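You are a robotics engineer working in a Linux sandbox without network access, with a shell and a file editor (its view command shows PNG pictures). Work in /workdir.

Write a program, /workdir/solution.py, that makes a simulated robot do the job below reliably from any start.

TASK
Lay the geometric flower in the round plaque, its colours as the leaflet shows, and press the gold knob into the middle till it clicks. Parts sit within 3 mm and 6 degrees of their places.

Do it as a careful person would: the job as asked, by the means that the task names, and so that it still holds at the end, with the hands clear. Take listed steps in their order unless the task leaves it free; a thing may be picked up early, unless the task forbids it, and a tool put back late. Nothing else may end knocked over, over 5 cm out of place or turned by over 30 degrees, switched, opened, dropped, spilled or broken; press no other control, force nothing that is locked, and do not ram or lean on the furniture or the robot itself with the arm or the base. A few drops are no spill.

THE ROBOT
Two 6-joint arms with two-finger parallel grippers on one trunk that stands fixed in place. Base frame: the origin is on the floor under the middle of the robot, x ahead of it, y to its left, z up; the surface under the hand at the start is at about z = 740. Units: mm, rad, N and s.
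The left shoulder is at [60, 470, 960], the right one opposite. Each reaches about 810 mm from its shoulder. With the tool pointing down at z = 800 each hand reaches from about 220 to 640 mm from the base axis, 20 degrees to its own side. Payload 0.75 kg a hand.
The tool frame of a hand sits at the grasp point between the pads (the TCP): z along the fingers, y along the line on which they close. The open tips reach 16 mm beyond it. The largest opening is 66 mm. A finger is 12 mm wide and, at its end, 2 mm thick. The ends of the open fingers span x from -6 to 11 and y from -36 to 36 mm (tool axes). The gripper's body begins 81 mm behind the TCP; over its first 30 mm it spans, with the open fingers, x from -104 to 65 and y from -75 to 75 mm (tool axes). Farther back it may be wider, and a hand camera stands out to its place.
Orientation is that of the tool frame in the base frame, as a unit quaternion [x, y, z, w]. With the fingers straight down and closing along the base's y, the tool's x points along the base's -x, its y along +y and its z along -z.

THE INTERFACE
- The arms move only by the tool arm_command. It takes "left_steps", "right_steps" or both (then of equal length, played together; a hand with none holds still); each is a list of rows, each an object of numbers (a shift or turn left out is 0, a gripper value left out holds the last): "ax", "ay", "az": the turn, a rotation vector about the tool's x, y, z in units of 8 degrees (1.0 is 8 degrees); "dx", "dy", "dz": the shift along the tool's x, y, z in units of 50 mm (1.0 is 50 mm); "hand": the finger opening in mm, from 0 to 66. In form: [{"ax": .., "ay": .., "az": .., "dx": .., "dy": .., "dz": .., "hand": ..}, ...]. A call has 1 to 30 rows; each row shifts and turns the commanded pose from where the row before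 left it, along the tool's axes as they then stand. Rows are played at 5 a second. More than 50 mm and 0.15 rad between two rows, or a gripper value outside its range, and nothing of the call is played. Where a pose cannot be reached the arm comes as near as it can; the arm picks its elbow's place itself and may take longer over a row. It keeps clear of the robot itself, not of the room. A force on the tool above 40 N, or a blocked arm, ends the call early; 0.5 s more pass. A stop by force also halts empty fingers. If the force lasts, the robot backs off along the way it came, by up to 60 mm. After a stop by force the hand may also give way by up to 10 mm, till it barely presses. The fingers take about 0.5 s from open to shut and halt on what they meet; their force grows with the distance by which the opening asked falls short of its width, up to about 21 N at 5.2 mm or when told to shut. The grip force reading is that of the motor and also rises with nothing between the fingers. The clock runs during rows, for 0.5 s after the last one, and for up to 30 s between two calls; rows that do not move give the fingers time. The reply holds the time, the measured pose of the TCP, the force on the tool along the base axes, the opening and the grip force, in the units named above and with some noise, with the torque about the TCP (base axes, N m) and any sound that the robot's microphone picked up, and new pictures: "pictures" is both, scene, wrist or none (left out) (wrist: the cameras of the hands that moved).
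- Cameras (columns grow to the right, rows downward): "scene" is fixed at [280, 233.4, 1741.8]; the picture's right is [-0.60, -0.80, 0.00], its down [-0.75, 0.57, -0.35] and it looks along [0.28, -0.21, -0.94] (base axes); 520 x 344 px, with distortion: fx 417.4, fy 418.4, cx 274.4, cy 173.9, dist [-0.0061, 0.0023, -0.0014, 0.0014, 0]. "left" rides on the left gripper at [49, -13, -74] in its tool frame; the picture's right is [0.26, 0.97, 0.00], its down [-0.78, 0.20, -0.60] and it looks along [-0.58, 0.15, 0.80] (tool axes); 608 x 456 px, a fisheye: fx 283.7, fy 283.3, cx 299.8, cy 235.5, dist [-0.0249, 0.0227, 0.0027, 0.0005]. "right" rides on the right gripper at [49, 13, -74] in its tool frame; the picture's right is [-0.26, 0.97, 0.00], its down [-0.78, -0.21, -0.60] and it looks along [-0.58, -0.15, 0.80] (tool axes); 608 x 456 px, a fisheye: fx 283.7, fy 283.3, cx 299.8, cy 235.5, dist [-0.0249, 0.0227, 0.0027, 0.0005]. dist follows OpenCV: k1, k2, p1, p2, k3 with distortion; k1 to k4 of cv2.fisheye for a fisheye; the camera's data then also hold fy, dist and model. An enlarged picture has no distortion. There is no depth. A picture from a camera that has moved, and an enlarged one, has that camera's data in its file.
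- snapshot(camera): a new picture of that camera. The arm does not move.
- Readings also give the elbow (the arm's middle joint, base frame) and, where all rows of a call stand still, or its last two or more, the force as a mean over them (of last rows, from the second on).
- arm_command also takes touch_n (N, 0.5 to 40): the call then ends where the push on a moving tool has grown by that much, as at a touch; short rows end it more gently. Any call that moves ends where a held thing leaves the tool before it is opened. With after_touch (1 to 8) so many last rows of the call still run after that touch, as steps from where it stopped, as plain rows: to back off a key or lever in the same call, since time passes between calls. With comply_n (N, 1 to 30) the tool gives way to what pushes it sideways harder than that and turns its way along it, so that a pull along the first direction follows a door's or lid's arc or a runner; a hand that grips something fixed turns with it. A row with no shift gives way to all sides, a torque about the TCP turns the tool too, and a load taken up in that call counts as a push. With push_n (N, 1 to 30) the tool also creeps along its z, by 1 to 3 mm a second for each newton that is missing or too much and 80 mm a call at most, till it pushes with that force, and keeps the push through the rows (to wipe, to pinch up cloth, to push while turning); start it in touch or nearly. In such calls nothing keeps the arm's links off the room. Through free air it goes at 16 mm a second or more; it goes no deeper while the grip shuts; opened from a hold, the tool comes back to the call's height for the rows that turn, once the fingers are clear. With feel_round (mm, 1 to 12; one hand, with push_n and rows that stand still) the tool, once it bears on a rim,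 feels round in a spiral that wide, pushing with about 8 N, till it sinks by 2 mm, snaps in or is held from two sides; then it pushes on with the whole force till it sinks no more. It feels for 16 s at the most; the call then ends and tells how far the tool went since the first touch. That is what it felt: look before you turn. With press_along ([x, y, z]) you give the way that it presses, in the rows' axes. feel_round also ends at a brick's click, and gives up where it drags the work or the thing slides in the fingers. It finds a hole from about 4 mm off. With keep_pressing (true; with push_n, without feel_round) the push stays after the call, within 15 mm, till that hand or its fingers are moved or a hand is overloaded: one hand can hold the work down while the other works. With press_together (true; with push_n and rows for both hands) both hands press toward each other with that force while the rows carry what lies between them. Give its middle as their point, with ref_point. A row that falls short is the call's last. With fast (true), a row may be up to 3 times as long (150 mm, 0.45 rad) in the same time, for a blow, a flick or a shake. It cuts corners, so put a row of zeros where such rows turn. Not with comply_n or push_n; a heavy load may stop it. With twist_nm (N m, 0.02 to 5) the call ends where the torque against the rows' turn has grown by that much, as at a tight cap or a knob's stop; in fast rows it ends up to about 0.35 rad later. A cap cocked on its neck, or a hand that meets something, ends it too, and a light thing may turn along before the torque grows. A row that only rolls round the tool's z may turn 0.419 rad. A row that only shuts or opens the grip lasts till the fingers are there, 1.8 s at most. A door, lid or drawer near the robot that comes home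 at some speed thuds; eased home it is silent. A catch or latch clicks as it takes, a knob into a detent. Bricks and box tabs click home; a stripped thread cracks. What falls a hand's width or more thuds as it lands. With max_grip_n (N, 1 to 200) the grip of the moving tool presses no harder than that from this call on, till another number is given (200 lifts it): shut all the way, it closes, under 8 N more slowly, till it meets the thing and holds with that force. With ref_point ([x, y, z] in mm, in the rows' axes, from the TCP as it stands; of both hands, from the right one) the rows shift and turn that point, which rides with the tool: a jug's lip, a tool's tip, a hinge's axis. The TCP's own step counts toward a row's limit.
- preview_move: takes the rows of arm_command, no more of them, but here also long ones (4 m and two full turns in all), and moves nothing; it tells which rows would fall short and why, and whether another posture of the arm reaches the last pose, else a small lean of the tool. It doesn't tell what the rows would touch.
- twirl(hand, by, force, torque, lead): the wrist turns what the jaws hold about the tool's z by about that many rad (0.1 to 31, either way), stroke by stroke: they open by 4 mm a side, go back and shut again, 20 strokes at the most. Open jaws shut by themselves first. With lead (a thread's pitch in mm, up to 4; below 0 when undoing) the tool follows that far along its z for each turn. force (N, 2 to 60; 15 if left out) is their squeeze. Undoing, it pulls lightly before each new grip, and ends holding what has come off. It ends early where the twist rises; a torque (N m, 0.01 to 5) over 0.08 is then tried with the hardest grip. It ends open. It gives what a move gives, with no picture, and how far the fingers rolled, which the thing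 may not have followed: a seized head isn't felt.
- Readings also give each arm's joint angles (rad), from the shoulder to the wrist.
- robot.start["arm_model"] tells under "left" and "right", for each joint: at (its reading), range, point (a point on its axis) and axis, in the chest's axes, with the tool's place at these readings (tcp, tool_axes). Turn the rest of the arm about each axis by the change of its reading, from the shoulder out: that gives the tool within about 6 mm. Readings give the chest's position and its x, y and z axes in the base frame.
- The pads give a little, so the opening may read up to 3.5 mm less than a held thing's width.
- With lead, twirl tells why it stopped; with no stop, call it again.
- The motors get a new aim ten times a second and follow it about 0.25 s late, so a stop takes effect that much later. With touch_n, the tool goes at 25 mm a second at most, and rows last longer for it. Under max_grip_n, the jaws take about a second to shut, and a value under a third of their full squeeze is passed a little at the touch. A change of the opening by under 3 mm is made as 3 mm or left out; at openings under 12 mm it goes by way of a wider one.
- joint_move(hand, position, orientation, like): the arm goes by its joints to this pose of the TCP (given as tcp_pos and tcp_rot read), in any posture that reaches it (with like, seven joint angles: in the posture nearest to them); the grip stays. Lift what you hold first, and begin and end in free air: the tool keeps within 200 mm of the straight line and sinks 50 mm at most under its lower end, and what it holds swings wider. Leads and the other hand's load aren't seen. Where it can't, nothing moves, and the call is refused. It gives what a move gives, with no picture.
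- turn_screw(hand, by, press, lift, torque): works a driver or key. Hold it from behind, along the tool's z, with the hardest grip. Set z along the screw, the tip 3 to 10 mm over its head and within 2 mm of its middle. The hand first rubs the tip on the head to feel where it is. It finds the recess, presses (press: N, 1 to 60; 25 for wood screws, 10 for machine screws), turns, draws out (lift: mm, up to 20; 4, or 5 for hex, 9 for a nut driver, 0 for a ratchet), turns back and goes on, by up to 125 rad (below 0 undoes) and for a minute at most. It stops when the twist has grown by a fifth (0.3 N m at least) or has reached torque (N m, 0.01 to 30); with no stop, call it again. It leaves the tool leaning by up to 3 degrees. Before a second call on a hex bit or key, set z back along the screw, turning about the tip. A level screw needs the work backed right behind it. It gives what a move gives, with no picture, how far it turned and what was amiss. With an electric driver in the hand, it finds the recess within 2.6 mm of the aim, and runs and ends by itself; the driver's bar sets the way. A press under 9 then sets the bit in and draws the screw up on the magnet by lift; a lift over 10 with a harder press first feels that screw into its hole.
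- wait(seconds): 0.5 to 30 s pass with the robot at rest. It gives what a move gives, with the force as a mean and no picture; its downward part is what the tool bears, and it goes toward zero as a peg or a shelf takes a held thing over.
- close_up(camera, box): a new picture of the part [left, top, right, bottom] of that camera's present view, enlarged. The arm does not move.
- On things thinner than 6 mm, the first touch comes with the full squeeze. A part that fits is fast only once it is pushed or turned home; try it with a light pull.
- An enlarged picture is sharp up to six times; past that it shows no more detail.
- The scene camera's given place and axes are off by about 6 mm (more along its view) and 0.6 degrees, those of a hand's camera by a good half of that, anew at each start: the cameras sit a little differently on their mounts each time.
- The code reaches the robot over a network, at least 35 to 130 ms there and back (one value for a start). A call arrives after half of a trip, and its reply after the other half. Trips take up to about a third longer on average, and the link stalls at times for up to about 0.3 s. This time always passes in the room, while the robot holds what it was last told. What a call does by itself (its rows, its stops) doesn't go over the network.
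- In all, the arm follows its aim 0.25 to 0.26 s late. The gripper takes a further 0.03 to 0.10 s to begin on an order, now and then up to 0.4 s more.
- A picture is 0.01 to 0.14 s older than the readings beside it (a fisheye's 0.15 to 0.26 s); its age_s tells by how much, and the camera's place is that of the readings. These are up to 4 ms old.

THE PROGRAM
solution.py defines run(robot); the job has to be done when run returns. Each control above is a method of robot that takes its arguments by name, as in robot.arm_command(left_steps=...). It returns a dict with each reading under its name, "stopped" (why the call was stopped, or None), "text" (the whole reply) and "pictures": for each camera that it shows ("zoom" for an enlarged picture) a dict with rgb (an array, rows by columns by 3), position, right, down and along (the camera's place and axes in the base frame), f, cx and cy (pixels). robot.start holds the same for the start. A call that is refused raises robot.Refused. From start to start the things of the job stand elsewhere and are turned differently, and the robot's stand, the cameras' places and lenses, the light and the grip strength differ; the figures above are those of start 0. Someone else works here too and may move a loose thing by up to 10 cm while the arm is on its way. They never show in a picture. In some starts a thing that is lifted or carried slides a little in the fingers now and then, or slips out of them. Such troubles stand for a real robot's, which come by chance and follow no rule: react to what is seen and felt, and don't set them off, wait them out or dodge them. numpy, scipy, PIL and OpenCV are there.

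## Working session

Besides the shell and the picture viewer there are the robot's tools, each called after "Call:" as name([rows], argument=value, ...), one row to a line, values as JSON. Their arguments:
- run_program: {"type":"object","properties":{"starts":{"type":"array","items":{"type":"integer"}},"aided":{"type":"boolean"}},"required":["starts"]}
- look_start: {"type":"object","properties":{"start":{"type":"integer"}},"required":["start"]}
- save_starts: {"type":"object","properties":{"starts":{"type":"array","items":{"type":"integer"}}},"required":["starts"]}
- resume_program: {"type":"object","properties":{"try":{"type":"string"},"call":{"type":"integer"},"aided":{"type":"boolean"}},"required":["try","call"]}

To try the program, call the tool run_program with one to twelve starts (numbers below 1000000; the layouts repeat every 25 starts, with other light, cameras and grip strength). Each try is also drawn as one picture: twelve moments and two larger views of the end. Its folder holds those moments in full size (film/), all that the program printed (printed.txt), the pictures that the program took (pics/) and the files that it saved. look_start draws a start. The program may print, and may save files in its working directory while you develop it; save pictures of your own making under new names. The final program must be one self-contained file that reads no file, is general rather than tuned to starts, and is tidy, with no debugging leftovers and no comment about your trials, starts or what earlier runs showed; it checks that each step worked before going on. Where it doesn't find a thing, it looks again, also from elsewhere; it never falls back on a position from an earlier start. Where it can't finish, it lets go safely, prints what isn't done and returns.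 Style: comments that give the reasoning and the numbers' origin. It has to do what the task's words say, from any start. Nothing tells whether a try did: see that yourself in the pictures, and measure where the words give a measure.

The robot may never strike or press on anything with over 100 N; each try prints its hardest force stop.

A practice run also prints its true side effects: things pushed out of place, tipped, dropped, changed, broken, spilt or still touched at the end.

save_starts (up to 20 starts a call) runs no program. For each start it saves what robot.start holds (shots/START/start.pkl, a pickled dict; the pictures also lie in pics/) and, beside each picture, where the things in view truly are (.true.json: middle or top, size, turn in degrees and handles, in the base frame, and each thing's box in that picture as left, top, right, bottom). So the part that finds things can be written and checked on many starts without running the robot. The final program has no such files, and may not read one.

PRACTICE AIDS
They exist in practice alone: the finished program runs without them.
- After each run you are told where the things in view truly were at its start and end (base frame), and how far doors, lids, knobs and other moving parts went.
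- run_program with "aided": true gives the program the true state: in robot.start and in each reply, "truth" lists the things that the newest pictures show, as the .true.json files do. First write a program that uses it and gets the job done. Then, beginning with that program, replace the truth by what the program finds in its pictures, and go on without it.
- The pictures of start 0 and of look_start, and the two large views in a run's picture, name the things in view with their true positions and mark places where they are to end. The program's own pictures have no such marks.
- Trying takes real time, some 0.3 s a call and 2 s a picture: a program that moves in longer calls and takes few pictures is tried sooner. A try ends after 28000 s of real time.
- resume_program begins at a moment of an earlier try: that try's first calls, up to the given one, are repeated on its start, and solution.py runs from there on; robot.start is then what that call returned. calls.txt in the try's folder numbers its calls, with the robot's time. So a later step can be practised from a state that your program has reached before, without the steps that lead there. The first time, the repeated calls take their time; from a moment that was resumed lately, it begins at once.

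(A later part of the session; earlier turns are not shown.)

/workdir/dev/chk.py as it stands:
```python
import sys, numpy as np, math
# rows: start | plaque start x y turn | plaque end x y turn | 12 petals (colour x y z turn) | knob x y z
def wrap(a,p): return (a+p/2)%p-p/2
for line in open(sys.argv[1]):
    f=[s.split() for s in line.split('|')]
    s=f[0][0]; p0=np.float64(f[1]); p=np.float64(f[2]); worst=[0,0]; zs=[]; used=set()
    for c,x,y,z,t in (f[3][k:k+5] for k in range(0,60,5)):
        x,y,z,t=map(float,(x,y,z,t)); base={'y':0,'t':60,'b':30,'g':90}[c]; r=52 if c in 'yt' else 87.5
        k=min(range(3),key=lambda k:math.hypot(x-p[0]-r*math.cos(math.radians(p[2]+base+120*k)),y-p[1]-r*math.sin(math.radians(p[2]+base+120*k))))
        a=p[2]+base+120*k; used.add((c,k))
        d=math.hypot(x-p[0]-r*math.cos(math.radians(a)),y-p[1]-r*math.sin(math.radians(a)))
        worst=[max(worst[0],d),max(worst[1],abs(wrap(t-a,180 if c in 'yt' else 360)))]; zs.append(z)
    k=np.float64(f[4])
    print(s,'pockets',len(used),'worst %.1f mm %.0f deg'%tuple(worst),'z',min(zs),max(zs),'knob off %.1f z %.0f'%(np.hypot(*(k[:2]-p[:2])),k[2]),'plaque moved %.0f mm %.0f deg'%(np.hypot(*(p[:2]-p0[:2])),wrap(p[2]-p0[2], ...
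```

Call:
run_program(starts=[177,178,179,180,181,182,184,185,186,187,188,189])

```text
start 177: the program ran to its end; ended at 919 s after 587 calls; force stops 0; side effects: none; picture: runs/079_start177/film.png
truly, at the start (base frame, mm): round plaque middle [523.0, 111.0, 751.0], turned -92.0 degrees; yellow petal middle [470.0, 438.0, 754.0], turned 9.0 degrees; teal petal middle [472.0, 374.0, 754.0], turned -3.0 degrees; yellow petal middle [647.0, 386.0, 754.0], turned -88.0 degrees; teal petal middle [474.0, 310.0, 754.0], turned 5.0 degrees; yellow petal middle [586.0, 361.0, 754.0], turned 101.0 degrees; teal petal middle [657.0, 462.0, 754.0], turned -35.0 degrees; blue petal middle [620.0, -82.0, 754.0], turned -161.0 degrees; green petal middle [522.0, -92.0, 754.0], turned 88.0 degrees; blue petal middle [425.0, -259.0, 752.0], turned -27.0 degrees; green petal middle [550.0, -240.0, 754.0], turned 170.0 degrees; blue petal middle [676.0, -230.0, 753.0], turned 175.0 degrees; green petal middle [594.0, -173.0, 754.0], turned 5.0 degrees; gold knob middle [648.0, 302.0, 756.0], turned 126.0 degrees; slim petal board middle [541.0, 376.0, 743.0], turned -88.0 degrees; wide petal board middle [553.0, -173.0, 743.0], turned -89.0 degrees
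truly, at the end (base frame, mm): round plaque middle [515.0, 109.0, 751.0], turned -85.0 degrees; yellow petal middle [519.0, 57.0, 765.0], turned -84.0 degrees; teal petal middle [561.0, 87.0, 765.0], turned -26.0 degrees; yellow petal middle [467.0, 131.0, 765.0], turned 154.0 degrees; teal petal middle [472.0, 78.0, 765.0], turned 35.0 degrees; yellow petal middle [557.0, 138.0, 765.0], turned 35.0 degrees; teal petal middle [510.0, 160.0, 765.0], turned 96.0 degrees; blue petal middle [551.0, 188.0, 765.0], turned 65.0 degrees; green petal middle [464.0, 181.0, 765.0], turned 125.0 degrees; blue petal middle [427.0, 101.0, 765.0], turned -175.0 degrees; green petal middle [477.0, 29.0, 765.0], turned -115.0 degrees; blue petal middle [565.0, 37.0, 764.0], turned -55.0 degrees; green petal middle [601.0, 117.0, 765.0], turned 5.0 degrees; gold knob middle [515.0, 109.0, 767.0], turned 100.0 degrees; slim petal board middle [541.0, 376.0, 743.0], turned -88.0 degrees
The flower is laid and the knob has clicked.

start 178: the program ran to its end; ended at 1016 s after 629 calls; force stops 0; side effects: none; picture: runs/079_start178/film.png
truly, at the start (base frame, mm): round plaque middle [558.0, -5.0, 751.0], turned -90.0 degrees; yellow petal middle [463.0, 347.0, 754.0], turned -38.0 degrees; teal petal middle [478.0, 255.0, 754.0], turned -5.0 degrees; yellow petal middle [533.0, 342.0, 754.0], turned 108.0 degrees; teal petal middle [488.0, 165.0, 754.0], turned 14.0 degrees; yellow petal middle [583.0, 173.0, 754.0], turned -89.0 degrees; teal petal middle [586.0, 295.0, 754.0], turned -105.0 degrees; blue petal middle [669.0, -324.0, 753.0], turned 149.0 degrees; green petal middle [433.0, -377.0, 752.0], turned 98.0 degrees; blue petal middle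 [621.0, -190.0, 754.0], turned -159.0 degrees; green petal middle [496.0, -265.0, 754.0], turned 18.0 degrees; blue petal middle [582.0, -379.0, 752.0], turned 68.0 degrees; green petal middle [494.0, -172.0, 754.0], turned 22.0 degrees; gold knob middle [644.0, 362.0, 755.0], turned -53.0 degrees; slim petal board middle [548.0, 255.0, 743.0], turned -90.0 degrees; wide petal board middle [548.0, -265.0, 743.0], turned -90.0 degrees
truly, at the end (base frame, mm): round plaque middle [532.0, -4.0, 751.0], turned -91.0 degrees; yellow petal middle [531.0, -56.0, 765.0], turned -91.0 degrees; teal petal middle [576.0, -31.0, 765.0], turned -32.0 degrees; yellow petal middle [577.0, 21.0, 765.0], turned 31.0 degrees; teal petal middle [486.0, -29.0, 765.0], turned -151.0 degrees; yellow petal middle [487.0, 23.0, 765.0], turned 149.0 degrees; teal petal middle [532.0, 48.0, 765.0], turned 89.0 degrees; blue petal middle [443.0, -3.0, 765.0], turned 179.0 degrees; green petal middle [619.0, -5.0, 765.0], turned -1.0 degrees; blue petal middle [574.0, -80.0, 765.0], turned -61.0 degrees; green petal middle [489.0, 73.0, 765.0], turned 119.0 degrees; blue petal middle [577.0, 72.0, 765.0], turned 59.0 degrees; green petal middle [486.0, -79.0, 765.0], turned -121.0 degrees; gold knob middle [532.0, -4.0, 767.0], turned 134.0 degrees; wide petal board middle [548.0, -265.0, 743.0], turned -90.0 degrees
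The flower is laid and the knob has clicked.

start 179: the program ran to its end; ended at 933 s after 609 calls; force stops 0; side effects: none; picture: runs/079_start179/film.png
truly, at the start (base frame, mm): round plaque middle [488.0, -53.0, 751.0], turned 1.0 degrees; yellow petal middle [478.0, 269.0, 754.0], turned 7.0 degrees; teal petal middle [478.0, 205.0, 754.0], turned -5.0 degrees; yellow petal middle [587.0, 310.0, 754.0], turned -110.0 degrees; teal petal middle [478.0, 141.0, 754.0], turned 3.0 degrees; yellow petal middle [569.0, 117.0, 754.0], turned -3.0 degrees; teal petal middle [551.0, 209.0, 754.0], turned -63.0 degrees; blue petal middle [503.0, -251.0, 754.0], turned 7.0 degrees; green petal middle [503.0, -315.0, 754.0], turned 175.0 degrees; blue petal middle [638.0, -247.0, 754.0], turned 44.0 degrees; green petal middle [670.0, -411.0, 753.0], turned 92.0 degrees; blue petal middle [581.0, -418.0, 754.0], turned -126.0 degrees; green petal middle [458.0, -404.0, 754.0], turned -71.0 degrees; gold knob middle [640.0, 108.0, 756.0], turned 145.0 degrees; wide petal board middle [548.0, -315.0, 743.0], turned -90.0 degrees; slim petal board middle [548.0, 205.0, 743.0], turned -90.0 degrees
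truly, at the end (base frame, mm): round plaque middle [472.0, -51.0, 751.0], turned -5.0 degrees; yellow petal middle [523.0, -55.0, 765.0], turned -5.0 degrees; teal petal middle [494.0, -97.0, 765.0], turned -66.0 degrees; yellow petal middle [442.0, -93.0, 765.0], turned 55.0 degrees; teal petal middle [501.0, -8.0, 765.0], turned -125.0 degrees; yellow petal middle [449.0, -3.0, 765.0], turned 114.0 degrees; teal petal middle [420.0, -46.0, 765.0], turned 177.0 degrees; blue petal middle [551.0, -14.0, 765.0], turned 25.0 degrees; green petal middle [544.0, -100.0, 765.0], turned -35.0 degrees; blue petal middle [465.0, -138.0, 765.0], turned -95.0 degrees; green petal middle [393.0, -88.0, 765.0], turned -155.0 degrees; blue petal middle [400.0, -1.0, 765.0], turned 145.0 degrees; green petal middle [479.0, 37.0, 765.0], turned 85.0 degrees; gold knob middle [472.0, -51.0, 767.0], turned 122.0 degrees; wide petal board middle [547.0, -315.0, 743.0], turned -90.0 degrees
Looking again: a green petal is not where it was seen
The flower is laid and the knob has clicked.

start 180: the program ran to its end; ended at 916 s after 594 calls; force stops 0; side effects: none; picture: runs/079_start180/film.png
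truly, at the start (base frame, mm): round plaque middle [558.0, -55.0, 751.0], turned -90.0 degrees; yellow petal middle [485.0, 189.0, 754.0], turned -106.0 degrees; teal petal middle [375.0, 299.0, 748.0], turned 86.0 degrees; yellow petal middle [658.0, 313.0, 752.0], turned -176.0 degrees; teal petal middle [486.0, 132.0, 754.0], turned 6.0 degrees; yellow petal middle [656.0, 113.0, 754.0], turned -154.0 degrees; teal petal middle [556.0, 310.0, 752.0], turned 3.0 degrees; blue petal middle [478.0, -231.0, 754.0], turned -62.0 degrees; green petal middle [479.0, -321.0, 754.0], turned -174.0 degrees; blue petal middle [556.0, -233.0, 754.0], turned 0.0 degrees; green petal middle [461.0, -409.0, 754.0], turned -84.0 degrees; blue petal middle [655.0, -388.0, 754.0], turned 34.0 degrees; green petal middle [589.0, -315.0, 754.0], turned 4.0 degrees; gold knob middle [628.0, 240.0, 756.0], turned 52.0 degrees
truly, at the end (base frame, mm): round plaque middle [538.0, -52.0, 751.0], turned -94.0 degrees; yellow petal middle [534.0, -104.0, 765.0], turned -94.0 degrees; teal petal middle [580.0, -82.0, 765.0], turned 144.0 degrees; yellow petal middle [584.0, -30.0, 765.0], turned -153.0 degrees; teal petal middle [541.0, 0.0, 765.0], turned 86.0 degrees; yellow petal middle [494.0, -23.0, 765.0], turned 146.0 degrees; teal petal middle [491.0, -75.0, 765.0], turned -154.0 degrees; blue petal middle [587.0, 20.0, 765.0], turned 56.0 degrees; green petal middle [500.0, 26.0, 765.0], turned 116.0 degrees; blue petal middle [576.0, -130.0, 765.0], turned -64.0 degrees; green petal middle [625.0, -59.0, 765.0], turned -4.0 degrees; blue petal middle [451.0, -46.0, 765.0], turned 176.0 degrees; green petal middle [488.0, -125.0, 765.0], turned -124.0 degrees; gold knob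 middle [538.0, -52.0, 767.0], turned 44.0 degrees; wide petal board middle [548.0, -315.0, 743.0], turned -90.0 degrees
The flower is laid and the knob has clicked.

start 181: the program ran to its end; ended at 851 s after 553 calls; force stops 0; side effects: none; picture: runs/079_start181/film.png
truly, at the start (base frame, mm): round plaque middle [558.0, -5.0, 751.0], turned -90.0 degrees; yellow petal middle [478.0, 309.0, 754.0], turned -173.0 degrees; teal petal middle [470.0, 256.0, 754.0], turned -3.0 degrees; yellow petal middle [628.0, 327.0, 754.0], turned -23.0 degrees; teal petal middle [482.0, 183.0, 754.0], turned 104.0 degrees; yellow petal middle [613.0, 164.0, 754.0], turned 149.0 degrees; teal petal middle [556.0, 258.0, 754.0], turned 6.0 degrees; blue petal middle [506.0, -215.0, 754.0], turned -41.0 degrees; green petal middle [436.0, -375.0, 753.0], turned 72.0 degrees; blue petal middle [618.0, -183.0, 754.0], turned -150.0 degrees; green petal middle [537.0, -356.0, 754.0], turned -67.0 degrees; blue petal middle [624.0, -333.0, 754.0], turned -79.0 degrees; green petal middle [589.0, -265.0, 754.0], turned 4.0 degrees; gold knob middle [653.0, 270.0, 756.0], turned 68.0 degrees; wide petal board middle [548.0, -265.0, 743.0], turned -90.0 degrees; slim petal board middle [540.0, 258.0, 743.0], turned -88.0 degrees
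truly, at the end (base frame, mm): round plaque middle [542.0, -3.0, 751.0], turned -90.0 degrees; yellow petal middle [542.0, -55.0, 765.0], turned -90.0 degrees; teal petal middle [586.0, -29.0, 765.0], turned -31.0 degrees; yellow petal middle [586.0, 23.0, 765.0], turned 32.0 degrees; teal petal middle [496.0, -29.0, 765.0], turned -149.0 degrees; yellow petal middle [496.0, 23.0, 765.0], turned 150.0 degrees; teal petal middle [541.0, 49.0, 765.0], turned -90.0 degrees; blue petal middle [585.0, 73.0, 765.0], turned 60.0 degrees; green petal middle [629.0, -3.0, 765.0], turned 0.0 degrees; blue petal middle [455.0, -4.0, 765.0], turned -180.0 degrees; green petal middle [497.0, 72.0, 765.0], turned 120.0 degrees; blue petal middle [586.0, -78.0, 765.0], turned -60.0 degrees; green petal middle [498.0, -79.0, 765.0], turned -120.0 degrees; gold knob middle [542.0, -3.0, 767.0], turned 58.0 degrees; slim petal board middle [540.0, 258.0, 743.0], turned -88.0 degrees; wide petal board middle [548.0, -265.0, 743.0], turned -90.0 degrees
The flower is laid and the knob has clicked.

start 182: the program ran to its end; ended at 954 s after 613 calls; force stops 0; side effects: none; picture: runs/079_start182/film.png
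truly, at the start (base frame, mm): round plaque middle [558.0, -5.0, 751.0], turned -90.0 degrees; yellow petal middle [478.0, 319.0, 754.0], turned 7.0 degrees; teal petal middle [478.0, 255.0, 754.0], turned -5.0 degrees; yellow petal middle [661.0, 365.0, 753.0], turned 116.0 degrees; teal petal middle [478.0, 191.0, 754.0], turned 3.0 degrees; yellow petal middle [544.0, 189.0, 754.0], turned 107.0 degrees; teal petal middle [564.0, 255.0, 754.0], turned 4.0 degrees; blue petal middle [456.0, -203.0, 754.0], turned -29.0 degrees; green petal middle [611.0, -367.0, 754.0], turned -67.0 degrees; blue petal middle [566.0, -179.0, 754.0], turned 108.0 degrees; green petal middle [441.0, -329.0, 754.0], turned 173.0 degrees; blue petal middle [670.0, -238.0, 753.0], turned -79.0 degrees; green petal middle [605.0, -287.0, 754.0], turned 104.0 degrees; gold knob middle [599.0, 201.0, 756.0], turned 11.0 degrees; wide petal board middle [548.0, -265.0, 743.0], turned -90.0 degrees
truly, at the end (base frame, mm): round plaque middle [546.0, -4.0, 751.0], turned -90.0 degrees; yellow petal middle [545.0, -55.0, 765.0], turned -91.0 degrees; teal petal middle [590.0, -30.0, 765.0], turned -31.0 degrees; yellow petal middle [500.0, 22.0, 765.0], turned -31.0 degrees; teal petal middle [500.0, -29.0, 765.0], turned -150.0 degrees; yellow petal middle [590.0, 22.0, 765.0], turned 31.0 degrees; teal petal middle [545.0, 48.0, 765.0], turned -90.0 degrees; blue petal middle [589.0, -80.0, 765.0], turned -60.0 degrees; green petal middle [502.0, 72.0, 765.0], turned 120.0 degrees; blue petal middle [459.0, -4.0, 765.0], turned 180.0 degrees; green petal middle [633.0, -4.0, 765.0], turned 0.0 degrees; blue petal middle [589.0, 73.0, 765.0], turned 60.0 degrees; green petal middle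 [501.0, -79.0, 765.0], turned -120.0 degrees; gold knob middle [546.0, -4.0, 767.0], turned 2.0 degrees; wide petal board middle [548.0, -265.0, 743.0], turned -90.0 degrees; slim petal board middle [548.0, 255.0, 743.0], turned -90.0 degrees
The flower is laid and the knob has clicked.

start 184: the program ran to its end; ended at 932 s after 600 calls; force stops 0; side effects: none; picture: runs/079_start184/film.png
truly, at the start (base frame, mm): round plaque middle [558.0, 45.0, 751.0], turned -90.0 degrees; yellow petal middle [472.0, 364.0, 754.0], turned 10.0 degrees; teal petal middle [476.0, 300.0, 754.0], turned -2.0 degrees; yellow petal middle [563.0, 247.0, 754.0], turned 121.0 degrees; teal petal middle [479.0, 236.0, 754.0], turned 6.0 degrees; yellow petal middle [634.0, 303.0, 754.0], turned 126.0 degrees; teal petal middle [553.0, 353.0, 754.0], turned 93.0 degrees; blue petal middle [659.0, -330.0, 752.0], turned 105.0 degrees; green petal middle [530.0, -250.0, 754.0], turned -168.0 degrees; blue petal middle [594.0, -175.0, 754.0], turned 134.0 degrees; green petal middle [509.0, -128.0, 754.0], turned -55.0 degrees; blue petal middle [420.0, -315.0, 752.0], turned 4.0 degrees; green petal middle [628.0, -250.0, 754.0], turned 162.0 degrees; gold knob middle [627.0, 416.0, 754.0], turned 67.0 degrees; slim petal board middle [546.0, 304.0, 743.0], turned -87.0 degrees; wide petal board middle [548.0, -215.0, 743.0], turned -90.0 degrees
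truly, at the end (base frame, mm): round plaque middle [546.0, 43.0, 751.0], turned -89.0 degrees; yellow petal middle [546.0, -9.0, 765.0], turned -89.0 degrees; teal petal middle [590.0, 18.0, 765.0], turned -30.0 degrees; yellow petal middle [589.0, 70.0, 765.0], turned 32.0 degrees; teal petal middle [500.0, 16.0, 765.0], turned -148.0 degrees; yellow petal middle [499.0, 68.0, 765.0], turned -30.0 degrees; teal petal middle [544.0, 95.0, 765.0], turned -89.0 degrees; blue petal middle [588.0, 119.0, 765.0], turned 61.0 degrees; green petal middle [632.0, 45.0, 765.0], turned 1.0 degrees; blue petal middle [458.0, 41.0, 765.0], turned -179.0 degrees; green petal middle [500.0, 118.0, 765.0], turned 121.0 degrees; blue petal middle [591.0, -32.0, 765.0], turned -59.0 degrees; green petal middle [503.0, -34.0, 765.0], turned -119.0 degrees; gold knob middle [546.0, 43.0, 767.0], turned 39.0 degrees; slim petal board middle [546.0, 304.0, 743.0], turned -87.0 degrees
The flower is laid and the knob has clicked.

start 185: the program ran to its end; ended at 877 s after 577 calls; force stops 0; side effects: none; picture: runs/079_start185/film.png
truly, at the start (base frame, mm): round plaque middle [558.0, 45.0, 751.0], turned -93.0 degrees; yellow petal middle [477.0, 364.0, 754.0], turned 9.0 degrees; teal petal middle [478.0, 300.0, 754.0], turned -3.0 degrees; yellow petal middle [546.0, 363.0, 754.0], turned -100.0 degrees; teal petal middle [480.0, 236.0, 754.0], turned 5.0 degrees; yellow petal middle [626.0, 223.0, 754.0], turned 122.0 degrees; teal petal middle [564.0, 302.0, 754.0], turned 6.0 degrees; blue petal middle [503.0, -151.0, 754.0], turned 7.0 degrees; green petal middle [514.0, -284.0, 754.0], turned 175.0 degrees; blue petal middle [657.0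, -173.0, 754.0], turned 111.0 degrees; green petal middle [436.0, -320.0, 753.0], turned -168.0 degrees; blue petal middle [629.0, -328.0, 752.0], turned 163.0 degrees; green petal middle [490.0, -207.0, 754.0], turned 170.0 degrees; gold knob middle [629.0, 314.0, 756.0], turned 175.0 degrees; wide petal board middle [548.0, -215.0, 743.0], turned -90.0 degrees; slim petal board middle [548.0, 301.0, 743.0], turned -88.0 degrees
truly, at the end (base frame, mm): round plaque middle [543.0, 43.0, 751.0], turned -90.0 degrees; yellow petal middle [542.0, -9.0, 765.0], turned -90.0 degrees; teal petal middle [587.0, 17.0, 765.0], turned -31.0 degrees; yellow petal middle [587.0, 69.0, 765.0], turned -150.0 degrees; teal petal middle [497.0, 17.0, 765.0], turned 31.0 degrees; yellow petal middle [497.0, 69.0, 765.0], turned -31.0 degrees; teal petal middle [542.0, 95.0, 765.0], turned -90.0 degrees; blue petal middle [456.0, 43.0, 765.0], turned -180.0 degrees; green petal middle [630.0, 43.0, 765.0], turned 0.0 degrees; blue petal middle [586.0, 118.0, 765.0], turned 60.0 degrees; green petal middle [498.0, 119.0, 765.0], turned 120.0 degrees; blue petal middle [586.0, -33.0, 765.0], turned -60.0 degrees; green petal middle [498.0, -33.0, 765.0], turned -120.0 degrees; gold knob middle [543.0, 43.0, 767.0], turned 6.0 degrees; slim petal board middle [548.0, 301.0, 743.0], turned -88.0 degrees
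The flower is laid and the knob has clicked.

start 186: the program ran to its end; ended at 951 s after 615 calls; force stops 0; side effects: none; picture: runs/079_start186/film.png
truly, at the start (base frame, mm): round plaque middle [561.0, -17.0, 751.0], turned -92.0 degrees; yellow petal middle [478.0, 319.0, 754.0], turned 7.0 degrees; teal petal middle [478.0, 255.0, 754.0], turned -5.0 degrees; yellow petal middle [624.0, 295.0, 754.0], turned -179.0 degrees; teal petal middle [386.0, 347.0, 748.0], turned -65.0 degrees; yellow petal middle [519.0, 204.0, 754.0], turned 156.0 degrees; teal petal middle [564.0, 255.0, 754.0], turned 4.0 degrees; blue petal middle [571.0, -349.0, 754.0], turned 90.0 degrees; green petal middle [501.0, -288.0, 754.0], turned -107.0 degrees; blue petal middle [657.0, -242.0, 754.0], turned 113.0 degrees; green petal middle [421.0, -345.0, 752.0], turned 68.0 degrees; blue petal middle [499.0, -369.0, 754.0], turned -90.0 degrees; green petal middle [678.0, -334.0, 752.0], turned 131.0 degrees; gold knob middle [645.0, 205.0, 756.0], turned -97.0 degrees; wide petal board middle [549.0, -266.0, 743.0], turned -91.0 degrees; slim petal board middle [548.0, 255.0, 743.0], turned -90.0 degrees
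truly, at the end (base frame, mm): round plaque middle [553.0, -18.0, 751.0], turned -96.0 degrees; yellow petal middle [547.0, -69.0, 765.0], turned -97.0 degrees; teal petal middle [505.0, -38.0, 765.0], turned -156.0 degrees; yellow petal middle [511.0, 13.0, 765.0], turned 143.0 degrees; teal petal middle [594.0, -48.0, 764.0], turned 142.0 degrees; yellow petal middle [600.0, 3.0, 765.0], turned -155.0 degrees; teal petal middle [558.0, 34.0, 765.0], turned -97.0 degrees; blue petal middle [588.0, -97.0, 765.0], turned -66.0 degrees; green petal middle [517.0, 63.0, 765.0], turned 114.0 degrees; blue petal middle [605.0, 53.0, 765.0], turned 54.0 degrees; green petal middle [500.0, -88.0, 765.0], turned -126.0 degrees; blue petal middle [465.0, -8.0, 765.0], turned 173.0 degrees; green petal middle [639.0, -27.0, 764.0], turned -6.0 degrees; gold knob middle [553.0, -18.0, 767.0], turned -93.0 degrees; wide petal board middle [549.0, -266.0, 743.0], turned -91.0 degrees
Looking again: a teal petal is not where it was seen
The flower is laid and the knob has clicked.

start 187: the program ran to its end; ended at 913 s after 575 calls; force stops 0; side effects: none; picture: runs/079_start187/film.png
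truly, at the start (base frame, mm): round plaque middle [558.0, 8.0, 751.0], turned -86.0 degrees; yellow petal middle [475.0, 322.0, 754.0], turned 11.0 degrees; teal petal middle [479.0, 258.0, 754.0], turned -1.0 degrees; yellow petal middle [560.0, 328.0, 754.0], turned -4.0 degrees; teal petal middle [483.0, 195.0, 754.0], turned 7.0 degrees; yellow petal middle [593.0, 186.0, 754.0], turned -10.0 degrees; teal petal middle [565.0, 264.0, 754.0], turned 8.0 degrees; blue petal middle [508.0, -221.0, 754.0], turned 14.0 degrees; green petal middle [515.0, -285.0, 754.0], turned -178.0 degrees; blue petal middle [665.0, -177.0, 754.0], turned -40.0 degrees; green petal middle [483.0, -359.0, 754.0], turned -155.0 degrees; blue petal middle [670.0, -291.0, 754.0], turned 94.0 degrees; green petal middle [591.0, -220.0, 754.0], turned -78.0 degrees; gold knob middle [657.0, 337.0, 756.0], turned 126.0 degrees; wide petal board middle [560.0, -279.0, 743.0], turned -83.0 degrees
truly, at the end (base frame, mm): round plaque middle [543.0, 8.0, 751.0], turned -86.0 degrees; yellow petal middle [545.0, -44.0, 765.0], turned 93.0 degrees; teal petal middle [589.0, -15.0, 765.0], turned 152.0 degrees; yellow petal middle [585.0, 37.0, 765.0], turned 35.0 degrees; teal petal middle [499.0, -20.0, 765.0], turned -146.0 degrees; yellow petal middle [495.0, 31.0, 765.0], turned 153.0 degrees; teal petal middle [539.0, 60.0, 765.0], turned -86.0 degrees; blue petal middle [591.0, -64.0, 765.0], turned -56.0 degrees; green petal middle [494.0, 81.0, 765.0], turned 124.0 degrees; blue petal middle [456.0, 3.0, 765.0], turned -177.0 degrees; green petal middle [629.0, 14.0, 765.0], turned 4.0 degrees; blue petal middle [581.0, 87.0, 765.0], turned 64.0 degrees; green petal middle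 [503.0, -70.0, 765.0], turned -116.0 degrees; gold knob middle [543.0, 8.0, 767.0], turned 59.0 degrees; slim petal board middle [549.0, 263.0, 743.0], turned -86.0 degrees; wide petal board middle [561.0, -279.0, 743.0], turned -83.0 degrees
Looking again: a green petal is not where it was seen
The flower is laid and the knob has clicked.

start 188: the program ran to its end; ended at 913 s after 577 calls; force stops 0; side effects: none; picture: runs/079_start188/film.png
truly, at the start (base frame, mm): round plaque middle [516.0, -12.0, 751.0], turned -94.0 degrees; yellow petal middle [399.0, 354.0, 748.0], turned -169.0 degrees; teal petal middle [478.0, 255.0, 754.0], turned -5.0 degrees; yellow petal middle [572.0, 171.0, 754.0], turned 146.0 degrees; teal petal middle [478.0, 191.0, 754.0], turned 3.0 degrees; yellow petal middle [633.0, 290.0, 754.0], turned -95.0 degrees; teal petal middle [564.0, 255.0, 754.0], turned 4.0 degrees; blue petal middle [503.0, -201.0, 754.0], turned 7.0 degrees; green petal middle [503.0, -265.0, 754.0], turned 175.0 degrees; blue petal middle [479.0, -330.0, 754.0], turned 84.0 degrees; green petal middle [664.0, -346.0, 754.0], turned 123.0 degrees; blue petal middle [580.0, -300.0, 754.0], turned 94.0 degrees; green petal middle [623.0, -219.0, 754.0], turned 71.0 degrees; gold knob middle [651.0, 169.0, 756.0], turned 65.0 degrees; wide petal board middle [548.0, -265.0, 743.0], turned -90.0 degrees; slim petal board middle [548.0, 255.0, 743.0], turned -90.0 degrees
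truly, at the end (base frame, mm): round plaque middle [505.0, -10.0, 751.0], turned -95.0 degrees; yellow petal middle [500.0, -62.0, 765.0], turned 85.0 degrees; teal petal middle [547.0, -40.0, 765.0], turned 144.0 degrees; yellow petal middle [551.0, 12.0, 765.0], turned -153.0 degrees; teal petal middle [457.0, -33.0, 765.0], turned 26.0 degrees; yellow petal middle [462.0, 19.0, 765.0], turned 145.0 degrees; teal petal middle [509.0, 42.0, 765.0], turned -95.0 degrees; blue petal middle [542.0, -89.0, 765.0], turned -65.0 degrees; green petal middle [467.0, 69.0, 765.0], turned 115.0 degrees; blue petal middle [419.0, -3.0, 765.0], turned 175.0 degrees; green petal middle [454.0, -82.0, 765.0], turned -125.0 degrees; blue petal middle [555.0, 61.0, 765.0], turned 55.0 degrees; green petal middle [592.0, -18.0, 765.0], turned -5.0 degrees; gold knob middle [505.0, -10.0, 767.0], turned 47.0 degrees; wide petal board middle [548.0, -265.0, 743.0], turned -90.0 degrees
Looking again: a yellow petal is not where it was seen
The flower is laid and the knob has clicked.

start 189: the program ran to its end; ended at 946 s after 609 calls; force stops 0; side effects: none; picture: runs/079_start189/film.png
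truly, at the start (base frame, mm): round plaque middle [547.0, 45.0, 751.0], turned -90.0 degrees; yellow petal middle [478.0, 369.0, 754.0], turned 7.0 degrees; teal petal middle [478.0, 305.0, 754.0], turned -5.0 degrees; yellow petal middle [645.0, 351.0, 754.0], turned 167.0 degrees; teal petal middle [478.0, 241.0, 754.0], turned 3.0 degrees; yellow petal middle [585.0, 252.0, 754.0], turned -130.0 degrees; teal petal middle [633.0, 415.0, 752.0], turned -138.0 degrees; blue petal middle [505.0, -140.0, 754.0], turned -58.0 degrees; green petal middle [508.0, -227.0, 754.0], turned -178.0 degrees; blue petal middle [650.0, -161.0, 754.0], turned -56.0 degrees; green petal middle [452.0, -292.0, 754.0], turned 0.0 degrees; blue petal middle [563.0, -293.0, 754.0], turned 54.0 degrees; green petal middle [671.0, -286.0, 754.0], turned 114.0 degrees; gold knob middle [673.0, 274.0, 754.0], turned 165.0 degrees; slim petal board middle [548.0, 305.0, 743.0], turned -90.0 degrees; wide petal board middle [552.0, -221.0, 743.0], turned -83.0 degrees
truly, at the end (base frame, mm): round plaque middle [461.0, 45.0, 751.0], turned -85.0 degrees; yellow petal middle [465.0, -7.0, 765.0], turned 95.0 degrees; teal petal middle [508.0, 23.0, 765.0], turned -25.0 degrees; yellow petal middle [413.0, 67.0, 765.0], turned 154.0 degrees; teal petal middle [418.0, 14.0, 765.0], turned 35.0 degrees; yellow petal middle [503.0, 74.0, 765.0], turned -145.0 degrees; teal petal middle [456.0, 97.0, 765.0], turned -85.0 degrees; blue petal middle [373.0, 36.0, 765.0], turned -175.0 degrees; green petal middle [410.0, 116.0, 765.0], turned 125.0 degrees; blue petal middle [497.0, 124.0, 765.0], turned 65.0 degrees; green petal middle [547.0, 53.0, 764.0], turned 5.0 degrees; blue petal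 middle [511.0, -27.0, 765.0], turned -55.0 degrees; green petal middle [424.0, -34.0, 765.0], turned -115.0 degrees; gold knob middle [461.0, 45.0, 767.0], turned 164.0 degrees; slim petal board middle [548.0, 305.0, 743.0], turned -90.0 degrees
Looking again: the plaque is not where it was seen
The flower is laid and the knob has clicked.
```

```bash
cd /workdir/dev; cat > e079.txt <<'EOF'
177 | 523 111 -92 | 515 109 -85 | y 519 57 765 -84 t 561 87 765 -26 y 467 131 765 154 t 472 78 765 35 y 557 138 765 35 t 510 160 765 96 b 551 188 765 65 g 464 181 765 125 b 427 101 765 -175 g 477 29 765 -115 b 565 37 764 -55 g 601 117 765 5 | 515 109 767
178 | 558 -5 -90 | 532 -4 -91 | y 531 -56 765 -91 t 576 -31 765 -32 y 577 21 765 31 t 486 -29 765 -151 y 487 23 765 149 t 532 48 765 89 b 443 -3 765 179 g 619 -5 765 -1 b 574 -80 765 -61 g 489 73 765 119 b 577 72 765 59 g 486 -79 765 -121 | 532 -4 767
179 | 488 -53 1 | 472 -51 -5 | y 523 -55 765 -5 t 494 -97 765 -66 y 442 -93 765 55 t 501 -8 765 -125 y 449 -3 765 114 t 420 -46 765 177 b 551 -14 765 25 g 544 -100 765 -35 b 465 -138 765 -95 g 393 -88 765 -155 b 400 -1 765 145 g 479 37 765 85 | 472 -51 767
180 | 558 -55 -90 | 538 -52 -94 | y 534 -104 765 -94 t 580 -82 765 144 y 584 -30 765 -153 t 541 0 765 86 y 494 -23 765 146 t 491 -75 765 -154 b 587 20 765 56 g 500 26 765 116 b 576 -130 765 -64 g 625 -59 765 -4 b 451 -46 765 176 g 488 -125 765 -124 | 538 -52 767
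181 | 558 -5 -90 | 542 -3 -90 | y 542 -55 765 -90 t 586 -29 765 -31 y 586 23 765 32 t 496 -29 765 -149 y 496 23 765 150 t 541 49 765 -90 b 585 73 765 60 g 629 -3 765 0 b 455 -4 765 -180 g 497 72 765 120 b 586 -78 765 -60 g 498 -79 765 -120 | 542 -3 767
182 | 558 -5 -90 | 546 -4 -90 | y 545 -55 765 -91 t 590 -30 765 -31 y 500 22 765 -31 t 500 -29 765 -150 y 590 22 765 31 t 545 48 765 -90 b 589 -80 765 -60 g 502 72 765 120 b 459 -4 765 180 g 633 -4 765 0 b 589 73 765 60 g 501 -79 765 -120 | 546 -4 767
184 | 558 45 -90 | 546 43 -89 | y 546 -9 765 -89 t 590 18 765 -30 y 589 70 765 32 t 500 16 765 -148 y 499 68 765 -30 t 544 95 765 -89 b 588 119 765 61 g 632 45 765 1 b 458 41 765 -179 g 500 118 765 121 b 591 -32 765 -59 g 503 -34 765 -119 | 546 43 767
185 | 558 45 -93 | 543 43 -90 | y 542 -9 765 -90 t 587 17 765 -31 y 587 69 765 -150 t 497 17 765 31 y 497 69 765 -31 t 542 95 765 -90 b 456 43 765 -180 g 630 43 765 0 b 586 118 765 60 g 498 119 765 120 b 586 -33 765 -60 g 498 -33 765 -120 | 543 43 767
186 | 561 -17 -92 | 553 -18 -96 | y 547 -69 765 -97 t 505 -38 765 -156 y 511 13 765 143 t 594 -48 764 142 y 600 3 765 -155 t 558 34 765 -97 b 588 -97 765 -66 g 517 63 765 114 b 605 53 765 54 g 500 -88 765 -126 b 465 -8 765 173 g 639 -27 764 -6 | 553 -18 767
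187 | 558 8 -86 | 543 8 -86 | y 545 -44 765 93 t 589 -15 765 152 y 585 37 765 35 t 499 -20 765 -146 y 495 31 765 153 t 539 60 765 -86 b 591 -64 765 -56 g 494 81 765 124 b 456 3 765 -177 g 629 14 765 4 b 581 87 765 64 g 503 -70 765 -116 | 543 8 767
188 | 516 -12 -94 | 505 -10 -95 | y 500 -62 765 85 t 547 -40 765 144 y 551 12 765 -153 t 457 -33 765 26 y 462 19 765 145 t 509 42 765 -95 b 542 -89 765 -65 g 467 69 765 115 b 419 -3 765 175 g 454 -82 765 -125 b 555 61 765 55 g 592 -18 765 -5 | 505 -10 767
189 | 547 45 -90 | 461 45 -85 | y 465 -7 765 95 t 508 23 765 -25 y 413 67 765 154 t 418 14 765 35 y 503 74 765 -145 t 456 97 765 -85 b 373 36 765 -175 g 410 116 765 125 b 497 124 765 65 g 547 53 764 5 b 511 -27 765 -55 g 424 -34 765 -115 | 461 45 767
EOF
python3 chk.py e079.txt; cat /workdir/runs/079_start189/printed.txt; sed -n 1,70p /workdir/runs/079_start189/calls.txt | cut -c1-200
```

```text
177 pockets 12 worst 1.2 mm 1 deg z 764.0 765.0 knob off 0.0 z 767 plaque moved 8 mm 7 deg
178 pockets 12 worst 1.6 mm 2 deg z 765.0 765.0 knob off 0.0 z 767 plaque moved 26 mm -1 deg
179 pockets 12 worst 1.3 mm 2 deg z 765.0 765.0 knob off 0.0 z 767 plaque moved 16 mm -6 deg
180 pockets 12 worst 1.4 mm 2 deg z 765.0 765.0 knob off 0.0 z 767 plaque moved 20 mm -4 deg
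181 pockets 12 worst 1.5 mm 2 deg z 765.0 765.0 knob off 0.0 z 767 plaque moved 16 mm 0 deg
182 pockets 12 worst 1.5 mm 1 deg z 765.0 765.0 knob off 0.0 z 767 plaque moved 12 mm 0 deg
184 pockets 12 worst 1.6 mm 1 deg z 765.0 765.0 knob off 0.0 z 767 plaque moved 12 mm 1 deg
185 pockets 12 worst 1.3 mm 1 deg z 765.0 765.0 knob off 0.0 z 767 plaque moved 15 mm 3 deg
186 pockets 12 worst 1.8 mm 2 deg z 764.0 765.0 knob off 0.0 z 767 plaque moved 8 mm -4 deg
187 pockets 12 worst 1.8 mm 2 deg z 765.0 765.0 knob off 0.0 z 767 plaque moved 15 mm 0 deg
188 pockets 12 worst 1.3 mm 2 deg z 765.0 765.0 knob off 0.0 z 767 plaque moved 11 mm -1 deg
189 pockets 12 worst 1.6 mm 1 deg z 764.0 765.0 knob off 0.0 z 767 plaque moved 86 mm 5 deg
Looking again: the plaque is not where it was seen
The flower is laid and the knob has clicked.
1 1.0 s arm_command
2 2.0 s arm_command
3 4.6 s arm_command
4 5.5 s joint_move
5 8.5 s arm_command
6 9.3 s joint_move
7 9.4 s snapshot
8 9.7 s close_up
9 9.9 s snapshot
10 10.0 s close_up
11 10.4 s close_up
12 10.7 s close_up
13 11.0 s close_up
14 13.5 s arm_command
15 15.7 s arm_command
16 15.8 s snapshot
17 18.1 s arm_command
18 18.2 s snapshot
19 23.9 s arm_command
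20 24.1 s snapshot
21 29.1 s arm_command
22 29.2 s snapshot
23 34.2 s arm_command
24 34.4 s snapshot
25 38.4 s arm_command
26 38.5 s snapshot
27 42.2 s arm_command
28 42.3 s snapshot
29 45.8 s arm_command
30 47.2 s arm_command
31 48.6 s arm_command
32 50.2 s arm_command
33 51.7 s arm_command
34 51.8 s snapshot
35 53.4 s arm_command
36 54.5 s arm_command
37 56.6 s arm_command
38 60.0 s arm_command
39 60.8 s joint_move
40 60.9 s snapshot
41 61.2 s close_up
42 61.4 s snapshot
43 61.5 s close_up
44 61.9 s close_up
45 62.2 s close_up
46 64.8 s arm_command
47 67.2 s arm_command
48 67.3 s snapshot
49 69.6 s arm_command
50 69.7 s snapshot
51 75.5 s arm_command
52 75.6 s snapshot
53 80.6 s arm_command
54 80.8 s snapshot
55 85.8 s arm_command
56 86.1 s snapshot
57 90.2 s arm_command
58 90.3 s snapshot
59 94.0 s arm_command
60 94.3 s snapshot
61 97.8 s arm_command
62 99.2 s arm_command
63 100.6 s arm_command
64 102.0 s arm_command
65 103.4 s arm_command
66 104.8 s arm_command
67 104.9 s snapshot
68 106.2 s arm_command
69 109.6 s arm_command
70 110.4 s joint_move
```

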